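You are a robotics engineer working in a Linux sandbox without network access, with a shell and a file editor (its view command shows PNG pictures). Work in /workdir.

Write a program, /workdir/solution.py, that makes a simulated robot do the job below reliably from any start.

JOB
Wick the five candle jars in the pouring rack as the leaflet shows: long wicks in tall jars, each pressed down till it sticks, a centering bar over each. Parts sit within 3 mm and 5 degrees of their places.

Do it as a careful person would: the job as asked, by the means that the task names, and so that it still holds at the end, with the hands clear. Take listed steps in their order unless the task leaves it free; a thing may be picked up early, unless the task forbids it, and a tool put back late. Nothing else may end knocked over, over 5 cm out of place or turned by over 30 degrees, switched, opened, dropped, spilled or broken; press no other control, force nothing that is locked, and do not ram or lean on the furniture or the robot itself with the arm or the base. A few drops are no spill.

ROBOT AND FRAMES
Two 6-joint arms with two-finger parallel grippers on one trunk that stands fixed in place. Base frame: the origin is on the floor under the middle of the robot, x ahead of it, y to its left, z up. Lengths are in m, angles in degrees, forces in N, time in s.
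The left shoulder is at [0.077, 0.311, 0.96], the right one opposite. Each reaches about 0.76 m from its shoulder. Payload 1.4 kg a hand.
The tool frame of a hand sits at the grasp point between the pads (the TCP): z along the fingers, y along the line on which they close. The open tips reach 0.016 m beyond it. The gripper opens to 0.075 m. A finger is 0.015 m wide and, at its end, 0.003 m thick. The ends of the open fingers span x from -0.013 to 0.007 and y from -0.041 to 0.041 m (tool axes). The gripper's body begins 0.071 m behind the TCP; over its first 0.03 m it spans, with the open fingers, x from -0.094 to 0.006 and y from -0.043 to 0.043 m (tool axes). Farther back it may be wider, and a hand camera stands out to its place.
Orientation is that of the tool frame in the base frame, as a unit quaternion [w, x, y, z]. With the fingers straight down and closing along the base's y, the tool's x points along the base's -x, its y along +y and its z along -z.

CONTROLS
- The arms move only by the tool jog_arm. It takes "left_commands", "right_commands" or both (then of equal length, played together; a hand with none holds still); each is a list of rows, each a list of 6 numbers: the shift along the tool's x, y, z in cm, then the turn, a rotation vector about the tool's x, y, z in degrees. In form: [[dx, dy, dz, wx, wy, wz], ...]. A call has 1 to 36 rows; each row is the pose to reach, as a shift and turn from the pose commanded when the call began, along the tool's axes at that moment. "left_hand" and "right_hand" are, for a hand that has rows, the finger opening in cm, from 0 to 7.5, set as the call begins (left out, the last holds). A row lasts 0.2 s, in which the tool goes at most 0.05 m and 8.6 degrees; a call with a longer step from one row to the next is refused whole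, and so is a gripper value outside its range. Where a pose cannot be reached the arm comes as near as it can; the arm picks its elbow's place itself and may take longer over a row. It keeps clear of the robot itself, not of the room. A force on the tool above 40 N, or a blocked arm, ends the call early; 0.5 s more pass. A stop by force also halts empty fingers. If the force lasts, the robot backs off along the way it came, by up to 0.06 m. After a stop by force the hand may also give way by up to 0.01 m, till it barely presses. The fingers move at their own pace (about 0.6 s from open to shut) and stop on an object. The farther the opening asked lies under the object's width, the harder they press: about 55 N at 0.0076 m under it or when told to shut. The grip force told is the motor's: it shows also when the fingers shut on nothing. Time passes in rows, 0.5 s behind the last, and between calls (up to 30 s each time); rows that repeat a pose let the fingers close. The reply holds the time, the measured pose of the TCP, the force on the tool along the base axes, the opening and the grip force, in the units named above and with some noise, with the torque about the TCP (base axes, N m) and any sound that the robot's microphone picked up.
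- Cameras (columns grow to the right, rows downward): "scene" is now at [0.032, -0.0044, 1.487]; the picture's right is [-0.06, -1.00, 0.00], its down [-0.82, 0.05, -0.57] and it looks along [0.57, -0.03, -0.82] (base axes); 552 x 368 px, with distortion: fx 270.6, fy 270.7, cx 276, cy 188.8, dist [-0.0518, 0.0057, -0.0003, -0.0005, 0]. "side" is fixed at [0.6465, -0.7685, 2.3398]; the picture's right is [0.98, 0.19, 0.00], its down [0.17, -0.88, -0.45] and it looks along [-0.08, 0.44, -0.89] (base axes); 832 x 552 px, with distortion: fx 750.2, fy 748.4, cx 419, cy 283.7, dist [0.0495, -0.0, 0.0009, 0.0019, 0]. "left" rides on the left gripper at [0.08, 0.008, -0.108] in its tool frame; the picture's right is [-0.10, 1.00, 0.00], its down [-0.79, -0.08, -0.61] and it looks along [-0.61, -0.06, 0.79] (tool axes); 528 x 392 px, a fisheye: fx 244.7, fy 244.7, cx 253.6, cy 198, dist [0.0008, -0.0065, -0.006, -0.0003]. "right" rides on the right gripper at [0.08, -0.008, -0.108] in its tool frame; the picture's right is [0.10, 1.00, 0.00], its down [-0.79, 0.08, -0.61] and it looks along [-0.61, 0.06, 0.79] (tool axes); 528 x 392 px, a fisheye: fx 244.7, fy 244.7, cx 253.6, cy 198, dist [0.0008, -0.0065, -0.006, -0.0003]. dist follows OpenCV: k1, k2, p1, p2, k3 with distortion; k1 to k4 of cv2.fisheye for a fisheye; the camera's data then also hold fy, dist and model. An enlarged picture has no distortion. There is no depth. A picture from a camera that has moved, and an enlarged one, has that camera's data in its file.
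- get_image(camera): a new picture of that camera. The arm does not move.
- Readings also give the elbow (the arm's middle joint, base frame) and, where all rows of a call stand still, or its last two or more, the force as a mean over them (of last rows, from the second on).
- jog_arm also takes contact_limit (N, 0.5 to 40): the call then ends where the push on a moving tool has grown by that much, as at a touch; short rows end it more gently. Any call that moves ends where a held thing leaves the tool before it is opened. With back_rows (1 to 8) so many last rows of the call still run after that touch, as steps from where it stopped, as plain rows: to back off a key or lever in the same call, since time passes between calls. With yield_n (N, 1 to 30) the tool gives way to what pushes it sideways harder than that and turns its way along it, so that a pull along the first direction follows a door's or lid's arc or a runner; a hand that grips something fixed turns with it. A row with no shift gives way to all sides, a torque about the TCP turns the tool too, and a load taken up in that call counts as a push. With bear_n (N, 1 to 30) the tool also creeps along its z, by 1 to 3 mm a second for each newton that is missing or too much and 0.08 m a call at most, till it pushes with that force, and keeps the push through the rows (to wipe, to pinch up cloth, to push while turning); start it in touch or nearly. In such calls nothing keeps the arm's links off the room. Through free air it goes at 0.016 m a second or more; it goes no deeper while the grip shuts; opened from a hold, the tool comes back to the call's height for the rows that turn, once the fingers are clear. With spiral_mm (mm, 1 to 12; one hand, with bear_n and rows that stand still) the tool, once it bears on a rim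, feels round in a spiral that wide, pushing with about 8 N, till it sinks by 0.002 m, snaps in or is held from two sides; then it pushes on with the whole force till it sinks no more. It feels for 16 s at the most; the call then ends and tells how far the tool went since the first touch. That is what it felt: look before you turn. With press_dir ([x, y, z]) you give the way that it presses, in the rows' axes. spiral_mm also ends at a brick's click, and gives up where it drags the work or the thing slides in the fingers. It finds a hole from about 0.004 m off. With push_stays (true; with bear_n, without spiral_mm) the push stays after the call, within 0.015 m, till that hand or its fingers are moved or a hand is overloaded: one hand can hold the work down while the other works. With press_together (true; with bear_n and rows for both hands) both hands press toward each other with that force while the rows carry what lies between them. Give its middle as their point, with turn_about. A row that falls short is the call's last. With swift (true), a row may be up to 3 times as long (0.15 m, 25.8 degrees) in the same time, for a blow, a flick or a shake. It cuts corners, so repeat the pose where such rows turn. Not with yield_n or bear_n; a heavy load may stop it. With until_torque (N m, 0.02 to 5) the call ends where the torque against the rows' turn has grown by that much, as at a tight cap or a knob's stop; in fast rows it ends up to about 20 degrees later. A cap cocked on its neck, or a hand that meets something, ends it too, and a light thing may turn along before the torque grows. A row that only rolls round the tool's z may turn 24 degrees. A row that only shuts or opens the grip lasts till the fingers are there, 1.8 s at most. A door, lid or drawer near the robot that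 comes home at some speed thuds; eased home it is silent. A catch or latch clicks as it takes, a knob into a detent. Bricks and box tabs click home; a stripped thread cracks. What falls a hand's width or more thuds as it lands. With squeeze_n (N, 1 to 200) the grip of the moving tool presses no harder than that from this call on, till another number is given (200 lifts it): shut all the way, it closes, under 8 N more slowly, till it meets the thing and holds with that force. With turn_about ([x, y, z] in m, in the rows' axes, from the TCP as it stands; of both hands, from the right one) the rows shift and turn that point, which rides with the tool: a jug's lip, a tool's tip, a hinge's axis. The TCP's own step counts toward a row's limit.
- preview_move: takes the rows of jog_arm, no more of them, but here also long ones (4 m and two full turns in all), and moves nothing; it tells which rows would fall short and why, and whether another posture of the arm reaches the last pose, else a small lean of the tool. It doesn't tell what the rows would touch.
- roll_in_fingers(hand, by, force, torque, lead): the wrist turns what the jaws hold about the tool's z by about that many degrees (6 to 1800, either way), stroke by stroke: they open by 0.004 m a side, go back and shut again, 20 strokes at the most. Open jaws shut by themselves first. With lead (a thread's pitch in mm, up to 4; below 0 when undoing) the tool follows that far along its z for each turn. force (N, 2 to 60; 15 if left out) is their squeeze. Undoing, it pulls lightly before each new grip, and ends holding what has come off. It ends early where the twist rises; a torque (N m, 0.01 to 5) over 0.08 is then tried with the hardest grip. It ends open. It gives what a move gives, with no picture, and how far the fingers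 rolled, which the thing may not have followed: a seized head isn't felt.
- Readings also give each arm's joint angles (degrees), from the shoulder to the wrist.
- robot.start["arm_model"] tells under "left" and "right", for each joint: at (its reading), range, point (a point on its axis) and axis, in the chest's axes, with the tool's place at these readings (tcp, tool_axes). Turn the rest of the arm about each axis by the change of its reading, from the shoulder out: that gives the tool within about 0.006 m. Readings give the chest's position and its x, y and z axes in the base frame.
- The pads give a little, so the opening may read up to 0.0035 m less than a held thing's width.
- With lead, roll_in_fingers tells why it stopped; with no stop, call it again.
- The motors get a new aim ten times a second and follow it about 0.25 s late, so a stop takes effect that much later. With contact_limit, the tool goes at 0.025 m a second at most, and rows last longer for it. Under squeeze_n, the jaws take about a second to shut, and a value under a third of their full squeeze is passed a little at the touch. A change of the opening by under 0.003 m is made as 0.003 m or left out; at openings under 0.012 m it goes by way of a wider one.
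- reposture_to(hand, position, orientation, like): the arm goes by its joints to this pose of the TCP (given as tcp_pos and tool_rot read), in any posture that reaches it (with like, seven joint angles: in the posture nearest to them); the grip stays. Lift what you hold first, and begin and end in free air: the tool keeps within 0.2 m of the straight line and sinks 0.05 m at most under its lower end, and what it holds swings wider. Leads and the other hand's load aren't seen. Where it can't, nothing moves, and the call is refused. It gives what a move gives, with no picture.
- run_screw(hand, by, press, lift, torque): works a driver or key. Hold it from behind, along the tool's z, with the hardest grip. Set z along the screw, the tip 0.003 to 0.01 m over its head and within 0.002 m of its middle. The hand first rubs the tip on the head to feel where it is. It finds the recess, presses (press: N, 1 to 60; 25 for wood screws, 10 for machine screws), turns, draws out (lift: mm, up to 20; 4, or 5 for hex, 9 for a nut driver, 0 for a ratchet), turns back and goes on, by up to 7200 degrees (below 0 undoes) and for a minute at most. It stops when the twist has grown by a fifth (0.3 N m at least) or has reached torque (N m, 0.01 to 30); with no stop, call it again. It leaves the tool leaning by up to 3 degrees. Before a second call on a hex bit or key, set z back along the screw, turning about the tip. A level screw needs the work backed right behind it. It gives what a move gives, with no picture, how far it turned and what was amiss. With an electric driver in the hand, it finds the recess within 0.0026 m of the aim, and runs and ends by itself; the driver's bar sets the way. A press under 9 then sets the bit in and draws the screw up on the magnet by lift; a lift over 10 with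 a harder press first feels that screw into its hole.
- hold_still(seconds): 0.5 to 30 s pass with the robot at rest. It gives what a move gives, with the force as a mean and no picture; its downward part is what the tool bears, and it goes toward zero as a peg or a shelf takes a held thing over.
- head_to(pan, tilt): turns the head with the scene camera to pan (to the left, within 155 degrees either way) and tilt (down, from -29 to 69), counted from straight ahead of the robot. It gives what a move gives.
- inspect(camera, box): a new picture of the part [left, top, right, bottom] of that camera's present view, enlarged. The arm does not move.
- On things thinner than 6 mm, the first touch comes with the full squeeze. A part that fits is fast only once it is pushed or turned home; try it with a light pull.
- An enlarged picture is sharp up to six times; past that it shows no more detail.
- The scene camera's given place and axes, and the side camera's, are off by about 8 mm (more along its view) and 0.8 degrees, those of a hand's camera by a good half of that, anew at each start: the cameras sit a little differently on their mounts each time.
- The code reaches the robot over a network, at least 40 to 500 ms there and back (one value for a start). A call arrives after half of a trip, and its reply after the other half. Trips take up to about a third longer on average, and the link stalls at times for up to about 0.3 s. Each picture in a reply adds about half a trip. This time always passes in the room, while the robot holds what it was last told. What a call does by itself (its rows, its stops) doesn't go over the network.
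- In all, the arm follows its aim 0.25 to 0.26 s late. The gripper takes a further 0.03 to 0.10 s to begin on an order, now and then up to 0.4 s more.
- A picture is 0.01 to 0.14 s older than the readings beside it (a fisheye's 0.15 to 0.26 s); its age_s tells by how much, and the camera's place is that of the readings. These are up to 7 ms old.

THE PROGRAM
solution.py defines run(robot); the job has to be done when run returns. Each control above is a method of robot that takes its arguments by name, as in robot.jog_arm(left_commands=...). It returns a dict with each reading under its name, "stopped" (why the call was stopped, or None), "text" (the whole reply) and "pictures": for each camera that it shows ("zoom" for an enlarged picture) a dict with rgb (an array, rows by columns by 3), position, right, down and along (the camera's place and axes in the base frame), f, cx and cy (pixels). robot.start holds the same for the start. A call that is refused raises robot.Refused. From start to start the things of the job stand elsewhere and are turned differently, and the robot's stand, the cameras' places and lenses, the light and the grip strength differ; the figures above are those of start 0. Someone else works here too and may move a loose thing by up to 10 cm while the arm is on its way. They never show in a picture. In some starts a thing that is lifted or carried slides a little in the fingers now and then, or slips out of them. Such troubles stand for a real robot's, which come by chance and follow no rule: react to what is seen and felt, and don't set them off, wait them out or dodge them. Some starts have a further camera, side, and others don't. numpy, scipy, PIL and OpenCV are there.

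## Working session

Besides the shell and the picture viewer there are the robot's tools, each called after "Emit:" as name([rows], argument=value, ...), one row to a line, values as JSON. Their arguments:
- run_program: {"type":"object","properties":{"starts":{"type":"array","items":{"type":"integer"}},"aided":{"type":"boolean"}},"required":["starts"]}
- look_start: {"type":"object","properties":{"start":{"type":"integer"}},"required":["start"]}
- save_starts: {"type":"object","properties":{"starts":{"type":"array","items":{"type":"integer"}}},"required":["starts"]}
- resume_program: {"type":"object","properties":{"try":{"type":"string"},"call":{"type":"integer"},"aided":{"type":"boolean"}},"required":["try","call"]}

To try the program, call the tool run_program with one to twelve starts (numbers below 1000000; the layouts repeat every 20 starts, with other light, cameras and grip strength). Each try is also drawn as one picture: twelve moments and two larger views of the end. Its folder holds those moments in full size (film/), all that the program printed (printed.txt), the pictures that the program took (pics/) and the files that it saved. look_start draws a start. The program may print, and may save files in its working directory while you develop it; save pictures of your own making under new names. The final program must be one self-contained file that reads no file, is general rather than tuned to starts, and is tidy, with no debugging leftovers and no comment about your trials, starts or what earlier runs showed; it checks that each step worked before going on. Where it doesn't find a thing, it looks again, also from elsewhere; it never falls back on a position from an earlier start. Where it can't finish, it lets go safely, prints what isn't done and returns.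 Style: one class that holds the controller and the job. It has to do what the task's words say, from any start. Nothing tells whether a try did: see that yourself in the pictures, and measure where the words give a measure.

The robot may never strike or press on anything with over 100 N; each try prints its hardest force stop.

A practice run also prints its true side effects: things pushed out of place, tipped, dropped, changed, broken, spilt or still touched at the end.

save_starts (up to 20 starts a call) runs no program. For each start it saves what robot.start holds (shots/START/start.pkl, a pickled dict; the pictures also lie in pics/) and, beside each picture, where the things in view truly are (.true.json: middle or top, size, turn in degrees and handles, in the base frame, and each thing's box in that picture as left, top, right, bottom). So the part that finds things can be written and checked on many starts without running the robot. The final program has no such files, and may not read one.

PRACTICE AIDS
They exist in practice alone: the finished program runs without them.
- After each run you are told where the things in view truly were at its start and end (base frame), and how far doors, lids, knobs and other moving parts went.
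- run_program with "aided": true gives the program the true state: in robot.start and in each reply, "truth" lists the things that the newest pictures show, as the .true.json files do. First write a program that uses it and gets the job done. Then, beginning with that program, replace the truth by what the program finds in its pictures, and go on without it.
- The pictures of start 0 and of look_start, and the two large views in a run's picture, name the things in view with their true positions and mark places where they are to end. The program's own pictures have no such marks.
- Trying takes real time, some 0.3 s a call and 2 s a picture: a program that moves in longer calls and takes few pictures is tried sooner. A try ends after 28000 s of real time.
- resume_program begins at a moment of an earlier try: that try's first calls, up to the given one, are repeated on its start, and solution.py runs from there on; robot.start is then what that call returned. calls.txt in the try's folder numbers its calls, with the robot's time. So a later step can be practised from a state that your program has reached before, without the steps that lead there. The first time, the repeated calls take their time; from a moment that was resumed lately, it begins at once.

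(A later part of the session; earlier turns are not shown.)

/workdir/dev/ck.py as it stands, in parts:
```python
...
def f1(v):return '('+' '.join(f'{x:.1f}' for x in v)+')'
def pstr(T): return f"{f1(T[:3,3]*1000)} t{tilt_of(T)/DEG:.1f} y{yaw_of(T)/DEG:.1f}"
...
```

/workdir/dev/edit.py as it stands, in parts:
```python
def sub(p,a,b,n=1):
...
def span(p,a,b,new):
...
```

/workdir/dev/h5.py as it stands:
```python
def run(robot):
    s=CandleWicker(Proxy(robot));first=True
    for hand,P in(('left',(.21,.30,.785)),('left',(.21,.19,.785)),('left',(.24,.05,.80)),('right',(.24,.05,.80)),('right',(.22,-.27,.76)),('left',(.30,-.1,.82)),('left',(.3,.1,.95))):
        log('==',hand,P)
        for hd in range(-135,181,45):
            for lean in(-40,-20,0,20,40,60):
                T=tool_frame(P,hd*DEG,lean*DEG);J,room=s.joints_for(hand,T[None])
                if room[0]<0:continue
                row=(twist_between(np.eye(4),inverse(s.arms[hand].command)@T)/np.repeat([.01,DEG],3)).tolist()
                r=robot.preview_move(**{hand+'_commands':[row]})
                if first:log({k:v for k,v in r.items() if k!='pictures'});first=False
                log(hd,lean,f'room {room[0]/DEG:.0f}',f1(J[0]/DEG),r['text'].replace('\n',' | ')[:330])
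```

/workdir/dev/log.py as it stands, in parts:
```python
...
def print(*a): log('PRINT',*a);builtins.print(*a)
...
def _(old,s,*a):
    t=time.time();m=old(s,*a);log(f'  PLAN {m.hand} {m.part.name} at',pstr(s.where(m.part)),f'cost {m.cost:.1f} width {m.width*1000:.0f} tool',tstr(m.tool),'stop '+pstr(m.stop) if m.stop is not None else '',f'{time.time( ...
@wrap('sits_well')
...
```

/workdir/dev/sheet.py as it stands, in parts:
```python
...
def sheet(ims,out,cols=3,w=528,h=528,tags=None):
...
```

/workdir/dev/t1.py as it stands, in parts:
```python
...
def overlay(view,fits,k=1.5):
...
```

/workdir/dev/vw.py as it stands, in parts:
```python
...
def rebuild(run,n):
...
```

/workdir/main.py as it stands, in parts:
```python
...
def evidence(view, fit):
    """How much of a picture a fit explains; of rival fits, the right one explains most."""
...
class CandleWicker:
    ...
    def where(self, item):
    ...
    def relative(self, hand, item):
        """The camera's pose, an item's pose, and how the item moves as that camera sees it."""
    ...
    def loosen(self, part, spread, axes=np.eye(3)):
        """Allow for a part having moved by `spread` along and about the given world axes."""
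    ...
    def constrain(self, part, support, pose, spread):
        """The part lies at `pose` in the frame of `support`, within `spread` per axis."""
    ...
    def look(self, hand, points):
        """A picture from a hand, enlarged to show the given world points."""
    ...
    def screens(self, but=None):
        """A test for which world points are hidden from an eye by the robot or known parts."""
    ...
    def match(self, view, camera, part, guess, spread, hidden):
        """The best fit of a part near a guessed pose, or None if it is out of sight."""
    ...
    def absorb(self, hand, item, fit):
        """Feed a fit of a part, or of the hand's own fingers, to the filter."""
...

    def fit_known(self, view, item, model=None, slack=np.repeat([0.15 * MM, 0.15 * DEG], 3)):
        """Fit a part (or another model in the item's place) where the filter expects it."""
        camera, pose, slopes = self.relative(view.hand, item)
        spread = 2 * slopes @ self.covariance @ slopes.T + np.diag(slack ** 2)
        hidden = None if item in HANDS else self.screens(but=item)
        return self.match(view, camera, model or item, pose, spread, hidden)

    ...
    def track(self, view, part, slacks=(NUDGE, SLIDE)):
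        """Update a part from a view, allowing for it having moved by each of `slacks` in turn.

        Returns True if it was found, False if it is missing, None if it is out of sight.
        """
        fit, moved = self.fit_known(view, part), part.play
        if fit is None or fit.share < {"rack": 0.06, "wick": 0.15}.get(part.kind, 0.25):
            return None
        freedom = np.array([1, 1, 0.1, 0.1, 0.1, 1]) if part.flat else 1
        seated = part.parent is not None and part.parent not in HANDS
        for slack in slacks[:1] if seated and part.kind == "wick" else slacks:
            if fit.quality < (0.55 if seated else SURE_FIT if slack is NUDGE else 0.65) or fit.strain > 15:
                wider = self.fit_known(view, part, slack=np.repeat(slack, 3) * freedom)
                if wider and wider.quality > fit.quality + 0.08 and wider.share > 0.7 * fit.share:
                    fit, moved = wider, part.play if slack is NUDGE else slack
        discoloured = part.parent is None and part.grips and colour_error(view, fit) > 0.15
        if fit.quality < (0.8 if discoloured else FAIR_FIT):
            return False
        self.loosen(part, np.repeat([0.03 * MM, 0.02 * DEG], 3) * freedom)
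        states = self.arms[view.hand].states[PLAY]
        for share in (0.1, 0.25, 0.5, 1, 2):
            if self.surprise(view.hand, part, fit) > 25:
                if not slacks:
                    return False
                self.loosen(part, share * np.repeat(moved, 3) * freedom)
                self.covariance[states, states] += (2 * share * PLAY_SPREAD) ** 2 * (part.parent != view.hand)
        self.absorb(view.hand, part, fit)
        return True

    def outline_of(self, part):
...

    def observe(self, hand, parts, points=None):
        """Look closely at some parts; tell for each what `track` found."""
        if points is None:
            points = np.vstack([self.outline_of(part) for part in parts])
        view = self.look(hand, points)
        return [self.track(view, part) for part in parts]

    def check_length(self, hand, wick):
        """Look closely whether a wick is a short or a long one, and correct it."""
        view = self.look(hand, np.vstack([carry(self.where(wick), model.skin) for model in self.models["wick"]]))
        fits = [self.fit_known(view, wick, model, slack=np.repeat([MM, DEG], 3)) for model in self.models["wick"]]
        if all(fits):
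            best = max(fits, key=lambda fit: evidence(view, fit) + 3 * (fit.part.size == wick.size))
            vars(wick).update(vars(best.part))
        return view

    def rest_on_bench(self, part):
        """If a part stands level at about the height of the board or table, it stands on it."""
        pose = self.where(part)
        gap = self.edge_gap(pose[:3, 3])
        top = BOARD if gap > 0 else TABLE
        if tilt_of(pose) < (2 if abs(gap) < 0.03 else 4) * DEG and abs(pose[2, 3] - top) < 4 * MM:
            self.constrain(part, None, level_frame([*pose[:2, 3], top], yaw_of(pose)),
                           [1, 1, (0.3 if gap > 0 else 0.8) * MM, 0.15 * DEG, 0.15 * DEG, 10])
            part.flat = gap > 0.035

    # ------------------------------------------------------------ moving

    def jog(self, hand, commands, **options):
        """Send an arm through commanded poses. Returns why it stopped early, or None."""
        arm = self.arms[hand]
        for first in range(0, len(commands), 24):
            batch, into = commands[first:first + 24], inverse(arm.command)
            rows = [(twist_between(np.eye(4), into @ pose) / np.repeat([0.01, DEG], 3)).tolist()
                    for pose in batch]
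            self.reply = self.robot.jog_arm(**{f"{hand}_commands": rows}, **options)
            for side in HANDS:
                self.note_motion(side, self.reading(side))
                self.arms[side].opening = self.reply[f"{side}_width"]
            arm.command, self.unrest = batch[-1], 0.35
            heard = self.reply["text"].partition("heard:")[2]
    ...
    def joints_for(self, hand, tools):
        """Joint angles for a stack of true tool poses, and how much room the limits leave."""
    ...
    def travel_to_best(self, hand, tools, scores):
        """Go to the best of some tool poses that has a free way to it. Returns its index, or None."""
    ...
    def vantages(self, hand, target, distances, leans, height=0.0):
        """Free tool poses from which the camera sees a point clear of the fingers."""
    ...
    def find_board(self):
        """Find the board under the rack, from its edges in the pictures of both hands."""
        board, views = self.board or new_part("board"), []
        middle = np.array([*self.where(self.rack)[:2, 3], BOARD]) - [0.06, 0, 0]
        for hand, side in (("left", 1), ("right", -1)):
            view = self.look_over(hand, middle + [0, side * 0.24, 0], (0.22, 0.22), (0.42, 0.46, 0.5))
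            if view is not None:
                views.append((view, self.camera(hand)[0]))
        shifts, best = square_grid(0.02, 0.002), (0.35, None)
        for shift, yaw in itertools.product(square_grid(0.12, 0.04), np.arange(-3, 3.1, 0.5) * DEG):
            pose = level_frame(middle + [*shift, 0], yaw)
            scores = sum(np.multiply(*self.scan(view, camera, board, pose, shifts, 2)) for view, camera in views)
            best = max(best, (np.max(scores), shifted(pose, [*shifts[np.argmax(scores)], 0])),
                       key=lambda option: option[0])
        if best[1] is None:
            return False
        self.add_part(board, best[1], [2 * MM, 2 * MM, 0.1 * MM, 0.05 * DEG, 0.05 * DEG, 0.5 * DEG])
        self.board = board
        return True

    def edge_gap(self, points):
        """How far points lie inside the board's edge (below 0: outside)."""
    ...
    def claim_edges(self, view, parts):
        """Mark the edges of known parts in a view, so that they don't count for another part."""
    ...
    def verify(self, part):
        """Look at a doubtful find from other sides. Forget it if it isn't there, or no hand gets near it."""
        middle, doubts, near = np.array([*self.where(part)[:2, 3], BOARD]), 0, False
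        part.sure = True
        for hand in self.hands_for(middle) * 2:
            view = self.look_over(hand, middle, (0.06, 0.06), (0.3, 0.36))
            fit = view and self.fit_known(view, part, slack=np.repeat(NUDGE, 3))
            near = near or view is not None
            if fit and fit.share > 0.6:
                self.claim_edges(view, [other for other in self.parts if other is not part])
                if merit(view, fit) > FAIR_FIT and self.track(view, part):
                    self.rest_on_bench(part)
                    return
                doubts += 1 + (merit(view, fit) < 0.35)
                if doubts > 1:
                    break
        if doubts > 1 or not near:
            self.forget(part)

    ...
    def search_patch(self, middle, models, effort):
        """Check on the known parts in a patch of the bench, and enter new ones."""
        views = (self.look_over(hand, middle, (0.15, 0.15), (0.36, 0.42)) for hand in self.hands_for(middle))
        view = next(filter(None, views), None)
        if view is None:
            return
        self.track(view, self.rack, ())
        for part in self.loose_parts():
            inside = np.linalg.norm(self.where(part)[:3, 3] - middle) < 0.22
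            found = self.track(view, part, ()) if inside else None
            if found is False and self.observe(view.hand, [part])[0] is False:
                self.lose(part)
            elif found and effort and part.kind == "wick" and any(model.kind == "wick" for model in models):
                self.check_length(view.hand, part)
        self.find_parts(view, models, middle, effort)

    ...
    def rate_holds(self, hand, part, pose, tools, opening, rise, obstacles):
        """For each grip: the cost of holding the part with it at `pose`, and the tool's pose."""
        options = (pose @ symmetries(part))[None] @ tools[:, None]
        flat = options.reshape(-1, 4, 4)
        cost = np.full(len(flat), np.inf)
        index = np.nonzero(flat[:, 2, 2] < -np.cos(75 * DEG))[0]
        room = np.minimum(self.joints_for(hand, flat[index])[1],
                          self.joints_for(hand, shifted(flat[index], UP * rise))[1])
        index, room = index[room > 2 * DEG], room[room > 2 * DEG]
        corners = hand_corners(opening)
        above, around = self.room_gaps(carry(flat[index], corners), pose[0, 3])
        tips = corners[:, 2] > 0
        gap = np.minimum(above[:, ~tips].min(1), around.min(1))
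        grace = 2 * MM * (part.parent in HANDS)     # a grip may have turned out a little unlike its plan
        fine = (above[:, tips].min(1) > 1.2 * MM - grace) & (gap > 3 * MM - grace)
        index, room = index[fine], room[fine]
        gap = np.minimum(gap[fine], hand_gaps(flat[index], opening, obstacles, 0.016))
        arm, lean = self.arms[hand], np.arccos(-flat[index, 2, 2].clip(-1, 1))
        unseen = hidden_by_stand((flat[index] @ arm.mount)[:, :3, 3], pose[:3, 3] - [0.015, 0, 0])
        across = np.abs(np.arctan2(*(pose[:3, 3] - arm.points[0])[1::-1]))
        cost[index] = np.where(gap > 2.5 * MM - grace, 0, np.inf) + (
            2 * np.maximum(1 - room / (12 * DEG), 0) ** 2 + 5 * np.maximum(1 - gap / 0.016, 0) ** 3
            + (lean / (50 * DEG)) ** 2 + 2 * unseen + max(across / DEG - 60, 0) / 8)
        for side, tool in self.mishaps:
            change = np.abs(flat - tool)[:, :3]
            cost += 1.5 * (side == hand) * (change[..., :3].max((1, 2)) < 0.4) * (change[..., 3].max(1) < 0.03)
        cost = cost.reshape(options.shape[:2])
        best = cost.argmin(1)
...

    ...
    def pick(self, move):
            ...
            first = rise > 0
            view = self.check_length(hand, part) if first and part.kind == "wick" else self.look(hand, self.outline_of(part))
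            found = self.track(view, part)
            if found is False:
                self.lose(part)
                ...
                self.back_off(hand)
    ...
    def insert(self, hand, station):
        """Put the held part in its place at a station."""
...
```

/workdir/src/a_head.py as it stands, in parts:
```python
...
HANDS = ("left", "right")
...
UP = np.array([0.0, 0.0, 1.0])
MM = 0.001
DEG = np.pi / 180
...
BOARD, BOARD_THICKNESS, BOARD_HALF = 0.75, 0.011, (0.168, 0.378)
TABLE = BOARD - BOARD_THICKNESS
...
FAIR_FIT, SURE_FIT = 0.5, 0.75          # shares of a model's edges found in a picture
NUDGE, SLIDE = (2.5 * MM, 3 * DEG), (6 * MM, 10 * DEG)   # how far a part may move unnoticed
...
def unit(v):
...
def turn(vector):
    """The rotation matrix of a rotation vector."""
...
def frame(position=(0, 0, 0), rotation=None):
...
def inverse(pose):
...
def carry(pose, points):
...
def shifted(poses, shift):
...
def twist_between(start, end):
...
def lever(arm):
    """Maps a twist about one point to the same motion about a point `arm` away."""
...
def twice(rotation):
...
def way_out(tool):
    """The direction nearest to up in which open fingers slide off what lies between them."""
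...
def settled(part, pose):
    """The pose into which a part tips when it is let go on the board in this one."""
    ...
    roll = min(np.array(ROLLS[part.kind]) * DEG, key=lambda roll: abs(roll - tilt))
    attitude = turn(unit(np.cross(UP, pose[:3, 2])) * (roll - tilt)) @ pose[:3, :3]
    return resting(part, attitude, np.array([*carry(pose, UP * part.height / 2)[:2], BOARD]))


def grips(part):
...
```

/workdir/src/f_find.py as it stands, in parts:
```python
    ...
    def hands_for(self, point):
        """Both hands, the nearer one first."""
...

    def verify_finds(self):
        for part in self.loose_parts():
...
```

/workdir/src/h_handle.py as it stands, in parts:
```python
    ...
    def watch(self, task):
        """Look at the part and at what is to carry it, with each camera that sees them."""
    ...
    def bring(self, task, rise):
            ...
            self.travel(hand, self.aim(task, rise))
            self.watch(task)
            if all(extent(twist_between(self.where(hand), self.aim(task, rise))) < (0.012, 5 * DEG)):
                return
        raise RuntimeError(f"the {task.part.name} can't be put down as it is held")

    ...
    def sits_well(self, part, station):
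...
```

```bash
cd /workdir && export OMP_NUM_THREADS=1 && cat dev/edit.py && cat > dev/e1.py <<'E'
import sys;sys.path.insert(0,'dev')
from edit import *
sub('c_filter.py','''    def fit_known(self, view, item, model=None, slack=np.repeat([0.15 * MM, 0.15 * DEG], 3)):
        """Fit a part (or another model in the item's place) where the filter expects it."""
        camera, pose, slopes = self.relative(view.hand, item)
        spread = 2 * slopes @ self.covariance @ slopes.T + np.diag(slack ** 2)
        hidden = None if item in HANDS else self.screens(but=item)
        return self.match(view, camera, model or item, pose, spread, hidden)''',
'''    def fit_known(self, view, item, model=None, guess=None, slack=np.diag(np.repeat([0.15 * MM, 0.15 * DEG], 3))):
        """Fit a part, or another model in its stead, where the filter expects it or else at `guess`.

        The columns of `slack` are twists by which it may be off besides.
        """
        camera, pose, slopes = self.relative(view.hand, item)
        spread = 2 * slopes @ self.covariance @ slopes.T + slack @ slack.T
        hidden = None if item in HANDS else self.screens(but=item)
        return self.match(view, camera, model or item, pose if guess is None else guess, spread, hidden)''')
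sub('d_track.py','''        seated = part.parent is not None and part.parent not in HANDS
        for slack in slacks[:1] if seated and part.kind == "wick" else slacks:''','''        held = part.parent in HANDS
        seated = part.parent is not None and not held
        for slack in slacks[:1] if held or (seated and part.kind == "wick") else slacks:''')
sub('d_track.py','slack=np.repeat(slack, 3) * freedom)','slack=np.diag(np.repeat(slack, 3) * freedom))')
sub('d_track.py','if fit.quality < (0.8 if discoloured else FAIR_FIT):','if fit.quality < (0.8 if discoloured else 0.64 if part.parent == view.hand else FAIR_FIT):')
s=open('src/d_track.py').read()
a=s.index('    def observe(');
s=s[:a]+'''    def observe(self, hand, parts, points=None):
        """Look closely at some parts; tell for each what `track` found."""
        if points is None:
            points = np.vstack([self.outline_of(part) for part in parts])
        view = self.look(hand, points)
        found = [self.track(view, part) for part in parts]
        return [self.find_in_hand(hand) if result is False and part.parent == hand else result
                for part, result in zip(parts, found)]

    def find_in_hand(self, hand):
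        """Look for the held part wherever it may have slid and turned to between the pads."""
        part, pads = self.arms[hand].holding, self.where(hand) @ frame(UP * 0.008)
        hold = inverse(pads) @ self.where(part)
        moves = list(itertools.product(np.arange(-7, 22, 7), np.arange(-48, 49, 12)))
        guesses = [shifted(pads @ frame(rotation=turn([0, angle * DEG, 0])) @ hold, -depth * MM * way_out(pads))
                   for depth, angle in moves]
        view = self.look(hand, np.vstack([carry(guess, part.skin) for guess in guesses]))
        self.claim_edges(view, [other for other in self.parts if other is not part])
        play = twice(pads[:3, :3]) * [3 * MM, 0.6 * MM, 3 * MM, 1.5 * DEG, 5 * DEG, 1.5 * DEG]
        fits = [self.fit_known(view, part, guess=guess, slack=lever(guess[:3, 3] - pads[:3, 3]) @ play)
                for guess in guesses]
        _, best = max(((evidence(view, fit) - 0.25 * abs(depth) - 0.15 * abs(angle), fit)
                       for fit, (depth, angle) in zip(fits, moves) if fit and fit.quality > FAIR_FIT),
                      key=lambda option: option[0], default=(0, None))
        if best is None:
            return False
        part.pose = inverse(self.where(hand)) @ best.pose
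        self.loosen(part, np.repeat(NUDGE, 3))
        self.absorb(hand, part, best)
        return True

    def close_up(self, hand, part):
        """A close picture that shows all of a part, whichever size it is."""
        return self.look(hand, np.vstack([carry(self.where(part), model.skin) for model in self.models[part.kind]]))

    def reconsider(self, view, part):
        """Correct a part that a view shows to be of the other length, or another way up."""
        pose, middle = self.where(part), frame(UP * part.height / 2)
        if part.kind == "wick":
            rivals = [(model, pose) for model in self.models["wick"]]
        else:
            rivals = [(part, pose @ middle @ frame(rotation=turn([roll * DEG, 0, 0])) @ inverse(middle))
                      for roll in range(0, 360, 180 if part.kind == "jar" else 90)]
        scores, slack = [], np.diag(np.repeat([MM, DEG], 3))
        for model, guess in rivals:
            fit = self.fit_known(view, part, model, guess, slack)
            if fit is None:
                return
            unchanged = model.size == part.size and np.allclose(guess, pose)
            scores.append(evidence(view, fit) + 3 * unchanged + 10 * (part.kind == "jar" and guess[2, 2] > 0.9))
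        model, guess = rivals[np.argmax(scores)]
        if model.size != part.size:
            vars(part).update(vars(model))
        elif not np.allclose(guess, pose):
            part.pose = part.pose @ inverse(pose) @ guess
            self.loosen(part, np.repeat([2 * MM, DEG], 3))

    def rest_on_bench(self, part):
        """If a part is about as it would rest on the board or table, it rests on it."""
        pose = self.where(part)
        gap = self.edge_gap(self.outline_of(part)[self.outline_of(part)[:, 2] < BOARD + 4 * MM].mean(0))
        rest = shifted(settled(part, pose), UP * (TABLE - BOARD) * (gap < 0))
        twist = twist_between(pose, rest)
        if np.linalg.norm(twist[3:]) < (2 if abs(gap) < 0.03 else 4) * DEG and abs(twist[2]) < 4 * MM:
            self.constrain(part, None, rest, [1, 1, (0.3 if gap > 0 else 0.8) * MM, 0.15 * DEG, 0.15 * DEG, 10])
            part.flat = gap > 0.035
'''
s=s.replace("gap = self.edge_gap(self.outline_of(part)[self.outline_of(part)[:, 2] < BOARD + 4 * MM].mean(0))","gap = self.edge_gap(carry(pose, UP * part.height / 2))")
open('src/d_track.py','w').write(s)
sub('a_head.py','''    attitude = turn(unit(np.cross(UP, pose[:3, 2])) * (roll - tilt)) @ pose[:3, :3]
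''','''    attitude = turn(unit(np.cross(UP, pose[:3, 2])) * (roll - tilt)) @ pose[:3, :3]
    if not part.round:
        attitude = turn(np.cross(attitude[:, 0], unit(attitude[:, 0] * [1, 1, 0]))) @ attitude
''')
sub('f_find.py','slack=np.repeat(NUDGE, 3))\n            near','slack=np.diag(np.repeat(NUDGE, 3)))\n            near')
sub('f_find.py','''self.track(view, part):
                    self.rest_on_bench(part)''','''self.track(view, part):
                    self.reconsider(self.close_up(hand, part), part)
                    self.rest_on_bench(part)''')
sub('f_find.py','self.check_length(view.hand, part)','self.reconsider(self.close_up(view.hand, part), part)')
sub('f_find.py','''            if view is not None:
                votes += [''','''            if view is not None:
                if parts[-1].kind == "jar":
                    self.reconsider(view, parts[-1])
                votes += [''')
sub('h_handle.py','''            view = self.check_length(hand, part) if first and part.kind == "wick" else self.look(hand, self.outline_of(part))
            found = self.track(view, part)
''','''            view = self.close_up(hand, part)
            found = self.track(view, part)
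            if first and (found or part.kind == "wick"):
                self.reconsider(view, part)
''')
sub('g_plan.py','''        index, room = index[room > 2 * DEG], room[room > 2 * DEG]
''','''        held = part.parent in HANDS     # then its grip may have turned out a little unlike the plan
        grace, fine = 2 * MM * held, room > 2.5 * DEG * (not held)
        index, room = index[fine], room[fine]
''')
sub('g_plan.py','''        grace = 2 * MM * (part.parent in HANDS)     # a grip may have turned out a little unlike its plan
''','')
E
python dev/e1.py && bash dev/mk.sh && grep -n "check_length" main.py dev/*.py | head
```

```text
def sub(p,a,b,n=1):
    p='/workdir/src/'+p;s=open(p).read();assert s.count(a)==n,(p,a,s.count(a));open(p,'w').write(s.replace(a,b))
def span(p,a,b,new):
    p='/workdir/src/'+p;s=open(p).read();assert s.count(a)==1,(p,a,s.count(a));i=s.index(a);j=s.index(b,i+1) if b else len(s);open(p,'w').write(s[:i]+new+s[j:])
dev/e1.py:105:sub('f_find.py','self.check_length(view.hand, part)','self.reconsider(self.close_up(view.hand, part), part)')
dev/e1.py:111:sub('h_handle.py','''            view = self.check_length(hand, part) if first and part.kind == "wick" else self.look(hand, self.outline_of(part))
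dev/log.py:58:for _name in('travel','park','pick','release','put_down','insert','post_watch','study_rack','lift','bring','sink','bear_down','press_home','seat_part','sticks','check_station','lose','register','trace_fall','empty_hand','confirm','fill','spot_rack','find_board',"check_length","verify","forget",'calibrate_camera','back_off'):
```

```bash
cd /workdir && export OMP_NUM_THREADS=1 && cat > dev/e1.py <<'E'
import sys;sys.path.insert(0,'dev')
from edit import *
sub('h_handle.py','''            found = self.track(view, part)
            if first and (found or part.kind == "wick"):
                self.reconsider(view, part)
''','''            if first:
                self.reconsider(view, part)
            found = self.track(view, part)
''')
span('d_track.py','        scores, slack = [], np.diag','        if model.size != part.size:','''        fits = [self.fit_known(view, part, model, guess, np.diag(np.repeat([MM, DEG], 3))) for model, guess in rivals]
        if not all(fits) or max(fit.quality for fit in fits) < 0.6:
            return
        # In doubt it stays as it was taken to be, save that a jar seen from its side counts as upright.
        (model, guess), _ = max(zip(rivals, fits), key=lambda rival: (
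            evidence(view, rival[1]) + 3 * (rival[0][0].size == part.size and np.allclose(rival[0][1], pose))
            + 10 * (part.kind == "jar" and rival[0][1][2, 2] > 0.9)))
''')
E
python dev/e1.py && sed -i 's/"check_length",//' dev/log.py && bash dev/mk.sh && cat dev/t20.py; grep -n "t17[0-9]\.\|t180\.\| t9[0-9]\.\| t8[0-9]\." runs/017_start76/out.txt | grep "tall jar:" | cut -c1-150 | head -30; grep -n "view\|tall jar:" runs/017_start76/out.txt | awk -F: '$1>700 && $1<1500' | grep -A1 "view 1[0-4]" | grep -B1 "tall jar" | cut -c1-150 | head -120
```

```text
import sys;sys.path[:0]=['dev','.']
from vw import *
import glob,re,random
kind=sys.argv[1];every=int(sys.argv[2]);out=[]
for run in sys.argv[3:]:
    truths=[];f=open(f'runs/{run}/truth.pkl','rb')
    ns=sorted(int(p[-8:-4]) for p in glob.glob(f'runs/{run}/views/*.pkl'))
    for n in ns[::every]:
        d=load(run,n)
        if not any(k==kind for k,_,_ in d['fits']):continue
        w,v,d=rebuild(run,n)
        for p in w.parts:
            if p.kind!=kind:continue
            cam,pose,sl=w.relative(v.hand,p)
            if not any(k==kind and np.linalg.norm(ft.pose[:3,3]-pose[:3,3])<.008 for k,_,ft in d['fits']):continue
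            spread=2*sl@w.covariance@sl.T+np.diag(np.repeat([MM,DEG],3)**2)
            mid=frame(UP*p.height/2);ev=[];qs=[]
            for roll in ((0,180) if kind=='jar' else (0,90,180,270)):
                ft=w.match(v,cam,p,pose@mid@frame((0,0,0),turn([roll*DEG,0,0]))@inverse(mid),spread,w.screens(but=p))
                ev.append(evidence(v,ft) if ft else np.nan);qs.append(ft.quality if ft else 0)
                if roll==0:share=ft.share if ft else 0
            sight=carry(pose,UP*p.height/2)-cam[:3,3];dist=np.linalg.norm(sight)
            ang=np.arccos(-sight@pose[:3,2]/dist)/DEG
            print(run,n,p.name.replace(' ','_'),'held' if p.parent in HANDS else 'seat' if p.parent is not None else 'free',f"{pose[1,3]*1000:.0f} tilt {tilt_of(pose)/DEG:.0f} ang {ang:.0f} dist {dist:.2f} px {v.picture['f']/dist/1000:.1f} share {share:.2f} ev",*[f'{e:.0f}' for e in ev],'q',*[f'{q:.2f}' for q in qs],flush=True)
272:      tall jar: True q0.72/s8/v1.00 q0.76/s1/v1.00 d (0.5 -0.8 -0.9) (0.5 0.3 0.0) now (459.5 350.6 816.7) t179.9 y-49.0
955:      tall jar: True q0.97/s1/v1.00 d (-0.0 -0.0 0.0) (-0.0 0.0 -0.0) now (459.4 350.6 816.8) t179.9 y-49.0
961:      tall jar: True q0.97/s3/v1.00 d (-0.0 0.0 0.0) (-0.0 -0.0 -0.0) now (459.4 350.6 816.9) t179.9 y-49.0
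967:      tall jar: True q0.96/s6/v1.00 d (0.0 -0.1 -0.1) (0.0 0.0 0.0) now (459.4 350.5 816.8) t179.9 y-49.0
976:      tall jar: True q0.95/s4/v1.00 d (1.6 1.1 -0.2) (0.4 -0.1 -0.0) now (462.0 348.2 841.5) t179.5 y-48.9
986:      tall jar: True q0.92/s0/v1.00 d (0.0 -0.0 -0.0) (-0.1 -0.1 -0.1) now (379.0 -114.5 799.1) t89.1 y-134.2
1018:      tall jar: True q0.84/s6/v1.00 d (2.0 -0.2 1.1) (1.2 1.2 1.0) now (382.8 -120.3 774.9) t89.6 y-133.8
1028:      tall jar: True q0.82/s3/v1.00 d (-0.2 -0.3 -0.4) (-0.1 -0.1 -0.1) now (382.6 -120.6 774.4) t89.5 y-133.8
1034:      tall jar: True q0.79/s2/v1.00 d (0.0 -0.1 -0.0) (-0.0 -0.0 -0.1) now (382.6 -120.6 774.4) t89.5 y-133.8
1038:      tall jar: True q0.78/s4/v1.00 d (0.1 0.1 -0.0) (-0.0 -0.0 -0.0) now (382.7 -120.6 774.4) t89.4 y-133.8
1048:      tall jar: True q0.79/s1/v0.86 d (0.5 -0.6 0.0) (-0.5 -0.5 -0.0) now (381.6 -120.6 794.7) t88.9 y-133.3
844:    view 101 left f766 grain 0.042 call 327
845:      tall jar: True q0.80/s3/v0.80 d (0.0 -0.0 -0.0) (0.0 0.0 0.0) now (473.6 269.4 750.2) t0.0 y-158.6
850:    view 102 left f819 grain 0.044 call 330
851:      tall jar: True q0.84/s3/v0.72 d (-0.0 0.0 -0.0) (0.0 0.0 0.0) now (473.6 269.4 750.2) t0.0 y-158.6
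854:    view 103 left f868 grain 0.032 call 332
855:      tall jar: True q0.91/s2/v0.66 d (0.0 -0.0 -0.0) (-0.0 -0.0 -0.0) now (473.6 269.4 750.2) t0.0 y-158.6
864:    view 104 left f860 grain 0.053 call 336
865:      tall jar: True q0.89/s10/v0.54 d (-0.6 -0.0 0.1) (6.6 0.6 -0.0) now (474.3 267.8 773.5) t6.5 y-158.7
873:    view 105 left f509 grain 0.032 call 341
875:      tall jar: True q0.62/s2/v0.84 q0.79/s5/v0.84 d (-0.5 -0.2 -0.2) (-5.8 -3.0 -0.0) now (587.7 -58.6 793.2) t6.9 y-135.2
878:    view 106 left f504 grain 0.032 call 343
880:      tall jar: True q0.78/s5/v0.85 d (0.0 0.0 0.1) (-0.3 -0.2 0.0) now (589.7 -59.0 791.6) t0.6 y-134.7
883:    view 107 right f1040 grain 0.022 call 345
885:      tall jar: True q0.53/s10/v0.58 q0.70/s3/v0.58 d (1.4 0.2 -0.0) (-1.2 2.4 -0.0) now (589.3 -58.4 791.7) t2.7 y-134.7
886:    view 108 left f508 grain 0.033 call 346
888:      tall jar: True q0.56/s10/v0.88 q0.76/s1/v0.86 d (-1.2 -0.2 0.1) (0.9 -2.5 0.0) now (589.7 -59.0 791.8) t1.0 y-134.8
898:    view 109 right f1155 grain 0.022 call 350
900:      tall jar: True q0.69/s8/v0.58 q0.72/s4/v0.58 d (0.3 -0.1 0.1) (0.3 0.2 0.0) now (586.4 -58.7 775.3) t0.4 y-134.8
901:    view 110 left f587 grain 0.036 call 351
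903:      tall jar: True q0.87/s2/v0.79 d (0.0 0.0 -0.0) (-0.0 -0.1 0.0) now (588.2 -59.0 774.7) t0.2 y-134.8
936:    view 111 right f1302 grain 0.024 call 364
938:      tall jar: True q0.81/s6/v0.74 d (1.0 0.5 0.4) (-0.2 0.5 -0.0) now (586.8 -59.0 758.0) t0.5 y-135.1
939:    view 112 left f663 grain 0.036 call 365
941:      tall jar: True q0.86/s7/v0.83 d (-0.3 -0.0 -0.0) (0.2 -0.2 -0.0) now (586.6 -59.0 758.0) t0.2 y-135.1
954:    view 113 left f1250 grain 0.027 call 370
955:      tall jar: True q0.97/s1/v1.00 d (-0.0 -0.0 0.0) (-0.0 0.0 -0.0) now (459.4 350.6 816.8) t179.9 y-49.0
960:    view 114 left f1071 grain 0.035 call 373
961:      tall jar: True q0.97/s3/v1.00 d (-0.0 0.0 0.0) (-0.0 -0.0 -0.0) now (459.4 350.6 816.9) t179.9 y-49.0
966:    view 115 left f879 grain 0.036 call 376
967:      tall jar: True q0.96/s6/v1.00 d (0.0 -0.1 -0.1) (0.0 0.0 0.0) now (459.4 350.5 816.8) t179.9 y-49.0
975:    view 116 left f874 grain 0.034 call 380
976:      tall jar: True q0.95/s4/v1.00 d (1.6 1.1 -0.2) (0.4 -0.1 -0.0) now (462.0 348.2 841.5) t179.5 y-48.9
985:    view 117 left f882 grain 0.044 call 386
986:      tall jar: True q0.92/s0/v1.00 d (0.0 -0.0 -0.0) (-0.1 -0.1 -0.1) now (379.0 -114.5 799.1) t89.1 y-134.2
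1017:    view 118 left f757 grain 0.039 call 399
1018:      tall jar: True q0.84/s6/v1.00 d (2.0 -0.2 1.1) (1.2 1.2 1.0) now (382.8 -120.3 774.9) t89.6 y-133.8
1027:    view 119 right f1035 grain 0.017 call 405
1028:      tall jar: True q0.82/s3/v1.00 d (-0.2 -0.3 -0.4) (-0.1 -0.1 -0.1) now (382.6 -120.6 774.4) t89.5 y-133.8
1033:    view 120 right f903 grain 0.019 call 408
1034:      tall jar: True q0.79/s2/v1.00 d (0.0 -0.1 -0.0) (-0.0 -0.0 -0.1) now (382.6 -120.6 774.4) t89.5 y-133.8
1037:    view 121 right f773 grain 0.019 call 410
1038:      tall jar: True q0.78/s4/v1.00 d (0.1 0.1 -0.0) (-0.0 -0.0 -0.0) now (382.7 -120.6 774.4) t89.4 y-133.8
1047:    view 122 right f754 grain 0.017 call 414
1048:      tall jar: True q0.79/s1/v0.86 d (0.5 -0.6 0.0) (-0.5 -0.5 -0.0) now (381.6 -120.6 794.7) t88.9 y-133.3
1054:    view 123 right f445 grain 0.027 call 419
1056:      tall jar: True q0.56/s6/v0.86 q0.74/s3/v0.85 d (-1.2 -2.6 0.1) (-3.0 1.0 0.0) now (585.1 97.3 797.9) t2.7 y14.7
1060:    view 124 left f1051 grain 0.029 call 422
1062:      tall jar: True q0.60/s10/v0.51 q0.70/s4/v0.51 d (2.0 0.6 -0.7) (1.3 0.9 -0.1) now (586.5 97.1 796.3) t2.4 y14.7
1063:    view 125 right f442 grain 0.029 call 423
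1065:      tall jar: True q0.71/s13/v0.85 q0.74/s1/v0.85 d (-1.6 0.1 0.5) (-0.6 -0.9 0.0) now (585.0 98.0 797.1) t2.2 y14.8
1075:    view 126 left f1213 grain 0.032 call 427
1077:      tall jar: True q0.55/s22/v0.53 q0.66/s6/v0.54 d (3.8 1.5 -2.1) (1.2 2.1 -0.0) now (589.5 98.8 774.4) t2.2 y15.1
1078:    view 127 right f480 grain 0.028 call 428
1080:      tall jar: True q0.73/s34/v0.85 q0.76/s4/v0.86 q0.75/s1/v0.86 d (-3.8 -1.5 1.9) (-1.3 -1.8 0.0) now (585.3 98.6 776.6) t0.4 y15.1
1120:    view 128 left f1319 grain 0.028 call 444
1122:      tall jar: True q0.72/s1/v0.77 q0.73/s2/v0.77 d (0.2 -0.4 1.5) (-0.3 -0.9 -0.0) now (587.4 97.0 758.3) t0.3 y14.9
1123:    view 129 right f582 grain 0.025 call 445
1125:      tall jar: True q0.82/s4/v0.80 d (0.3 0.0 -0.2) (0.1 0.2 0.0) now (587.7 97.1 758.1) t0.1 y14.9
```

```bash
cd /workdir && export OMP_NUM_THREADS=1 && cat > dev/t24.py <<'E'
import sys;sys.path[:0]=['dev','.']
from ck import *
run=sys.argv[1]
for n in map(int,sys.argv[2:]):
    w,v,d=rebuild(run,n)
    for p in w.parts:
        if p.grips and any(k==p.kind and np.linalg.norm(ft.pose[:3,3]-w.where(p)[:3,3])<.008 for k,_,ft in d['fits']):
            a=p.name,pstr(w.where(p));rec=[];m=w.match
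            def mm(*x):
                f=m(*x);rec.append(f);return f
            w.match=mm;w.reconsider(v,p);del w.match
            sight=carry(w.where(p),UP*p.height/2)-w.camera(v.hand)[0][:3,3]
            print(n,*a,f'ang {np.arccos(-unit(sight)[2])/DEG:.0f}',[f and f'{evidence(v,f):.0f}/{f.quality:.2f}' for f in rec],'CHANGED '+p.name+pstr(w.where(p)) if a!=(p.name,pstr(w.where(p))) else '')
E
grep -n "view \|tall jar: " runs/017_start76/out.txt | grep -B1 "now (58[0-9].[0-9] 9[0-9]" | grep -o "view [0-9]*" | tr '\n' ' '; python dev/t24.py 017_start76 101 102 103 113 114 115 119 120 121 128 129
```

```text
view 123 view 124 view 125 view 126 view 127 view 128 view 129 view 182 view 183 view 184 view 188 view 193 view 194 view 195 view 199 view 204 view 205 view 206 view 210 view 215 view 216 view 217 view 221 view 226 view 227 view 228 view 232 view 237 view 238 view 239 view 243 view 248 view 249 view 250 view 254 view 302 101 tall jar (473.6 269.4 750.2) t0.0 y-158.6 ang 57 ['45/0.83', '36/0.77'] 
102 tall jar (473.6 269.4 750.2) t0.0 y-158.6 ang 66 ['42/0.85', '39/0.83'] 
103 tall jar (473.6 269.4 750.2) t0.0 y-158.6 ang 74 ['44/0.91', '44/0.92'] 
113 tall jar (459.4 350.6 816.8) t179.9 y-49.0 ang 4 ['49/0.97', '106/0.96'] CHANGED tall jar(459.5 350.7 750.8) t0.1 y-49.0
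114 tall jar (459.4 350.6 816.8) t179.9 y-49.0 ang 5 ['49/0.96', '101/0.95'] CHANGED tall jar(459.5 350.6 750.8) t0.1 y-49.0
115 tall jar (459.4 350.6 816.9) t179.9 y-49.0 ang 5 ['47/0.95', '94/0.95'] CHANGED tall jar(459.5 350.6 750.9) t0.1 y-49.0
119 tall jar (382.8 -120.3 774.9) t89.6 y-133.8 ang 5 ['43/0.80', '43/0.81'] 
120 tall jar (382.6 -120.6 774.4) t89.5 y-133.8 ang 5 ['42/0.79', '41/0.79'] 
121 tall jar (382.6 -120.6 774.4) t89.5 y-133.8 ang 6 ['42/0.80', '40/0.79'] 
128 tall jar (587.4 97.2 756.8) t0.7 y14.9 ang 76 ['36/0.75', '29/0.69'] 
129 tall jar (587.4 97.0 758.3) t0.3 y14.9 ang 71 ['43/0.81', '44/0.82'] 
```

```bash
cd /workdir && export OMP_NUM_THREADS=1 && python dev/t24.py 017_start76 182 183 184 188 193 194 195 199 210 221 232 243 254 302 | grep jar; cat > dev/t25.py <<'E'
import sys;sys.path[:0]=['dev','.']
from ck import *
import time
run=sys.argv[1];ims=[]
for n in map(int,sys.argv[2:]):
    w,v,d=rebuild(run,n)
    for p in w.parts:
        if p.parent==v.hand:
            w.arms[v.hand].holding=p;w.look=lambda *a:v;T=w.where(p);t=time.time();rec=[];ab=w.absorb
            def aa(h,i,f):rec.append(f);return ab(h,i,f)
            w.absorb=aa;r=w.find_in_hand(v.hand)
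            print(n,p.name,r,f1(twist_between(T,w.where(p))/np.repeat([MM,DEG],3)),rec and f'q{rec[0].quality:.2f} ev{evidence(v,rec[0]):.0f}',pstr(w.where(p)),f'{time.time()-t:.0f}s',flush=True)
            ims.append(overlay(v,rec,1.5))
sheet(ims,'v/a.png',min(len(ims),4),450,450)
E
python dev/t25.py 017_start25 108 109 111 112 115 116
```

```text
182 tall jar (587.2 97.8 758.2) t0.1 y15.2 ang 36 ['22/0.57', '25/0.68'] 
183 tall jar (587.2 98.3 758.2) t0.0 y15.2 ang 66 ['30/0.67', '32/0.71'] 
184 tall jar (587.0 98.3 758.1) t0.0 y15.2 ang 36 ['18/0.54', '27/0.70'] 
188 tall jar (587.0 98.3 758.2) t0.1 y15.2 ang 46 ['26/0.62', '30/0.70'] 
193 tall jar (587.2 98.6 757.9) t0.0 y15.1 ang 35 ['23/0.58', '26/0.69'] 
194 tall jar (587.1 98.7 757.9) t0.0 y15.1 ang 67 ['23/0.62', '23/0.62'] 
195 tall jar (587.1 98.6 757.8) t0.0 y15.1 ang 35 ['24/0.59', '28/0.71'] 
199 tall jar (587.1 98.6 757.9) t0.1 y15.1 ang 46 ['27/0.63', '27/0.67'] 
210 tall jar (587.0 98.2 757.7) t0.1 y15.1 ang 46 ['24/0.60', '28/0.68'] 
221 tall jar (587.2 98.4 757.6) t0.1 y15.1 ang 46 ['25/0.61', '29/0.69'] 
232 tall jar (587.3 97.8 757.6) t0.3 y15.1 ang 46 ['23/0.59', '26/0.66'] 
243 tall jar (587.4 98.2 757.5) t0.2 y15.0 ang 46 ['17/0.54', '20/0.61'] 
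254 tall jar (587.5 98.0 757.6) t0.2 y15.0 ang 46 ['26/0.62', '28/0.68'] 
302 tall jar (588.0 97.5 757.6) t0.1 y14.8 ang 46 ['23/0.60', '27/0.67'] 
108 tall jar True (1.8 -0.3 -21.3 -0.1 -0.4 0.0) q0.90 ev106 (485.0 376.9 751.3) t0.1 y-152.6 29s
109 tall jar True (-3.0 6.1 -20.9 3.5 2.1 18.5) q0.67 ev57 (592.3 147.4 769.5) t2.9 y48.2 30s
111 tall jar True (-6.6 11.1 -19.9 7.4 6.9 20.1) q0.70 ev52 (591.1 148.4 769.1) t6.9 y49.7 29s
112 tall jar True (-15.6 34.0 -12.0 27.7 13.5 7.7) q0.61 ev44 (575.1 183.0 822.7) t31.2 y36.1 28s
115 tall jar True (-22.1 -13.2 4.9 -14.4 22.0 0.4) q0.56 ev37 (382.2 -7.0 779.0) t26.6 y134.6 28s
116 tall jar True (-18.9 -17.5 -4.2 -11.9 13.3 -4.0) q0.68 ev56 (382.9 -9.8 769.9) t17.4 y130.7 28s
```

```bash
cd /workdir && export OMP_NUM_THREADS=1 && cat > dev/e1.py <<'E'
import sys;sys.path.insert(0,'dev')
from edit import *
span('d_track.py','    def reconsider(','    def rest_on_bench(','''    def reconsider(self, view, part):
        """Correct a part that a view shows to be of the other length, or another way up."""
        pose, middle = self.where(part), frame(UP * part.height / 2)
        eye = unit(self.camera(view.hand)[0] - pose @ middle, )
        if part.kind == "jar" and abs(eye @ pose[:3, 2]) < np.cos(30 * DEG):
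            return      # from its side, it looks the same either way up
        rolls = {"jar": (180,), "wick": (), "bar": (90, 180, 270)}[part.kind]
        rivals = [(part, pose)] + [(part, pose @ middle @ frame(rotation=turn([roll * DEG, 0, 0])) @ inverse(middle))
                                   for roll in rolls]
        rivals += [(model, pose) for model in self.models["wick"] if part.kind == "wick" and model.size != part.size]
        fits = [self.fit_known(view, part, model, guess, np.diag(np.repeat([MM, DEG], 3))) for model, guess in rivals]
        if all(fits) and max(fit.quality for fit in fits) > 0.6:
            # A jar's opening has so many edges that some of them fit even its base.
            scores = [evidence(view, fit) - 4 * (part.kind == "jar" and eye @ fit.pose[:3, 2] > 0) for fit in fits]
            best = np.argmax(scores - 3 * (np.arange(len(fits)) > 0))
            model, guess = rivals[best]
            if model is not part:
                vars(part).update(vars(model))
            elif best:
                part.pose = part.pose @ inverse(pose) @ guess
                self.loosen(part, np.repeat([2 * MM, DEG], 3))

'''.replace("unit(self.camera(view.hand)[0] - pose @ middle, )","unit((self.camera(view.hand)[0] - pose @ middle)[:3, 3])"))
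sub('d_track.py','np.arange(-7, 22, 7)','np.arange(-7, 29, 7)')
sub('f_find.py','''                if parts[-1].kind == "jar":
                    self.reconsider(view, parts[-1])
''','')
sub('f_find.py','''                    self.reconsider(self.close_up(hand, part), part)
                    self.rest_on_bench(part)''','''                    self.reconsider(self.close_up(hand, part), part)
                    self.check_way_up(part)
                    self.rest_on_bench(part)''')
sub('f_find.py','''    def verify_finds(self):''','''    def check_way_up(self, part):
        """If a part is a standing jar, look from above whether its open end is up."""
        middle = carry(self.where(part), UP * part.height / 2)
        if part.kind == "jar" and abs(self.where(part)[2, 2]) > np.cos(30 * DEG):
            for hand in self.hands_for(middle):
                tools = self.vantages(hand, middle, (0.28, 0.34), (4, 14, 24), height=0.15)
                joints = self.joints_for(hand, np.r_[tools, self.where(hand)[None]])[0]
                if self.travel_to_best(hand, tools, -np.abs(joints[:-1] - joints[-1]).max(1)) is not None:
                    self.reconsider(self.close_up(hand, part), part)
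                    return

    def verify_finds(self):''')
sub('h_handle.py','''        self.watch(task)
        if not self.sits_well(part, station):
''','''        self.watch(task)
        self.check_way_up(part)
        if not self.sits_well(part, station):
''')
E
python dev/e1.py && bash dev/mk.sh && python dev/t24.py 017_start76 103 113 114 119 182 184 | cut -c1-150; python - <<'E'
import glob,re
for f in sorted(glob.glob('runs/01[5-7]_*/out.txt')):
    held=None;view=None;plan=None
    for l in open(f):
        m=re.match(r'  PLAN (\w+) (.*?) at',l)
        if m:plan=m.groups()
        if l.startswith('  -> pick True'):held=plan
        if l.startswith('  RELEASE') or 'slipped' in l:held=None
        m=re.match(r'    view (\d+) (\w+)',l)
        if m:view=m.groups()
        m=re.match(r'      (.*?): (True|False) (.*) d \((.*?)\) \((.*?)\)',l)
        if m and held and m[1]==held[1] and view[1]==held[0] and 'start25' not in f:
            qs=[float(x) for x in re.findall(r'q([\d.]+)',m[3])]
            if max(qs[:2])<.7:print(f.split('/')[1],view[0],held[1],m[3])
E
```

```text
103 tall jar (473.6 269.4 750.2) t0.0 y-158.6 ang 74 [] 
113 tall jar (459.4 350.6 816.8) t179.9 y-49.0 ang 4 ['49/0.97', '106/0.96'] CHANGED tall jar(459.5 350.7 750.8) t0.1 y-49.0
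114 tall jar (459.4 350.6 816.8) t179.9 y-49.0 ang 5 ['49/0.97', '100/0.95'] CHANGED tall jar(459.5 350.6 750.8) t0.1 y-49.0
119 tall jar (382.8 -120.3 774.9) t89.6 y-133.8 ang 5 [] 
182 tall wick (584.4 98.1 842.8) t0.8 y-90.4 ang 56 ['36/0.75', '36/0.75'] 
182 tall jar (587.2 97.8 758.2) t0.1 y15.2 ang 36 [] 
184 tall wick (584.5 97.0 843.5) t1.7 y-90.3 ang 56 ['38/0.78', '38/0.76'] 
184 tall jar (587.0 98.3 758.1) t0.0 y15.2 ang 36 [] 
015_start10 193 tall jar q0.33/s12/v0.89 q0.55/s9/v0.81 q0.50/s2/v0.82
015_start10 551 tall wick q0.58/s3/v0.73 q0.59/s1/v0.71 q0.42/s4/v1.00
015_start10 552 tall wick q0.56/s1/v0.73 q0.55/s0/v0.73 q0.57/s11/v1.00
015_start4 115 tall jar q0.58/s14/v0.94 q0.64/s6/v0.95 q0.49/s2/v0.93
016_start7 142 short wick q0.66/s2/v0.73 q0.67/s0/v0.73
016_start7 144 short wick q0.64/s4/v0.73 q0.66/s1/v0.73 q0.67/s0/v0.72
017_start20 107 tall jar q0.60/s4/v0.79 q0.67/s1/v0.78 q0.62/s0/v0.80
017_start20 109 tall jar q0.62/s1/v0.78 q0.69/s0/v0.78 q0.70/s0/v0.78
017_start76 147 short wick q0.31/s15/v0.70 q0.61/s35/v0.81 q0.81/s11/v0.73
017_start76 158 short wick q0.40/s19/v0.83 q0.39/s6/v0.85 q0.83/s10/v0.72
017_start76 226 tall wick q0.58/s1/v0.77 q0.63/s2/v0.79 q0.65/s1/v0.79
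017_start76 228 tall wick q0.61/s12/v0.78 q0.66/s2/v0.79 q0.66/s1/v0.79
```

```bash
cd /workdir && export OMP_NUM_THREADS=1 && (python dev/t25.py 016_start7 142 144; python dev/t25.py 015_start10 193 551 ; python dev/t25.py 015_start4 115) > v/o1.txt 2>&1 & cd /workdir; export OMP_NUM_THREADS=1; sed 's#v/a.png#v/b.png#' dev/t25.py > dev/t25b.py; (python dev/t25b.py 017_start20 107 109;  python dev/t25b.py 017_start76 147 226;python dev/t25b.py 014_start11 156 157 160 202 267 270) ; wait; cat v/o1.txt
```

```text
107 tall jar True (-0.1 1.5 -0.3 2.3 -0.2 -1.9) q0.69 ev22 (586.9 -1.3 792.8) t2.2 y95.9 40s
109 tall jar True (0.0 1.2 -0.2 1.7 -0.1 -0.4) q0.75 ev25 (585.7 -1.2 791.8) t2.4 y97.4 38s
147 short wick True (-3.7 -5.4 -17.8 13.3 -2.6 -31.2) q0.82 ev23 (590.2 15.0 828.0) t1.8 y134.0 32s
226 tall wick True (-3.5 -2.3 1.9 1.1 -1.5 0.9) q0.64 ev22 (582.5 96.6 846.3) t1.8 y105.8 29s
156 short wick True (-20.4 26.4 20.8 34.4 26.5 -0.2) q0.98 ev8 (426.1 -102.3 791.3) t44.6 y124.9 22s
157 short wick True (10.7 -7.2 1.6 -10.9 -9.3 -7.6) q0.64 ev9 (454.3 -135.1 829.2) t12.5 y118.4 21s
160 short wick True (28.7 17.9 23.4 23.2 -38.3 0.8) q0.99 ev9 (290.2 101.9 791.8) t44.5 y29.6 20s
202 short wick True (8.3 0.7 22.0 2.4 -9.8 2.2) q0.94 ev7 (462.1 -127.6 790.2) t9.9 y7.8 19s
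267 short wick True (16.7 -44.6 31.7 -38.9 -25.9 -21.7) q0.82 ev13 (474.1 -169.5 863.6) t46.5 y-6.4 25s
270 short wick True (6.5 13.5 -32.1 8.3 -15.9 15.3) q0.75 ev8 (269.9 96.3 738.8) t18.0 y105.9 24s
142 short wick True (-0.4 -0.4 0.8 -0.6 0.9 0.2) q0.66 ev18 (614.0 -252.4 833.5) t0.4 y163.0 40s
144 short wick True (-1.4 -0.9 1.2 0.8 -1.2 1.1) q0.67 ev20 (612.1 -253.3 833.3) t3.4 y163.8 36s
193 tall jar True (-9.9 -2.0 2.1 0.3 -2.1 -7.4) q0.86 ev46 (441.2 42.6 790.8) t0.4 y171.5 40s
551 tall wick True (4.9 15.4 -21.0 16.2 -5.8 -0.7) q0.79 ev30 (444.5 61.2 819.8) t16.9 y-16.6 23s
115 tall jar True (-3.7 -1.6 1.6 2.7 -2.7 -2.4) q0.81 ev73 (492.5 -0.6 793.8) t0.3 y73.1 38s
```

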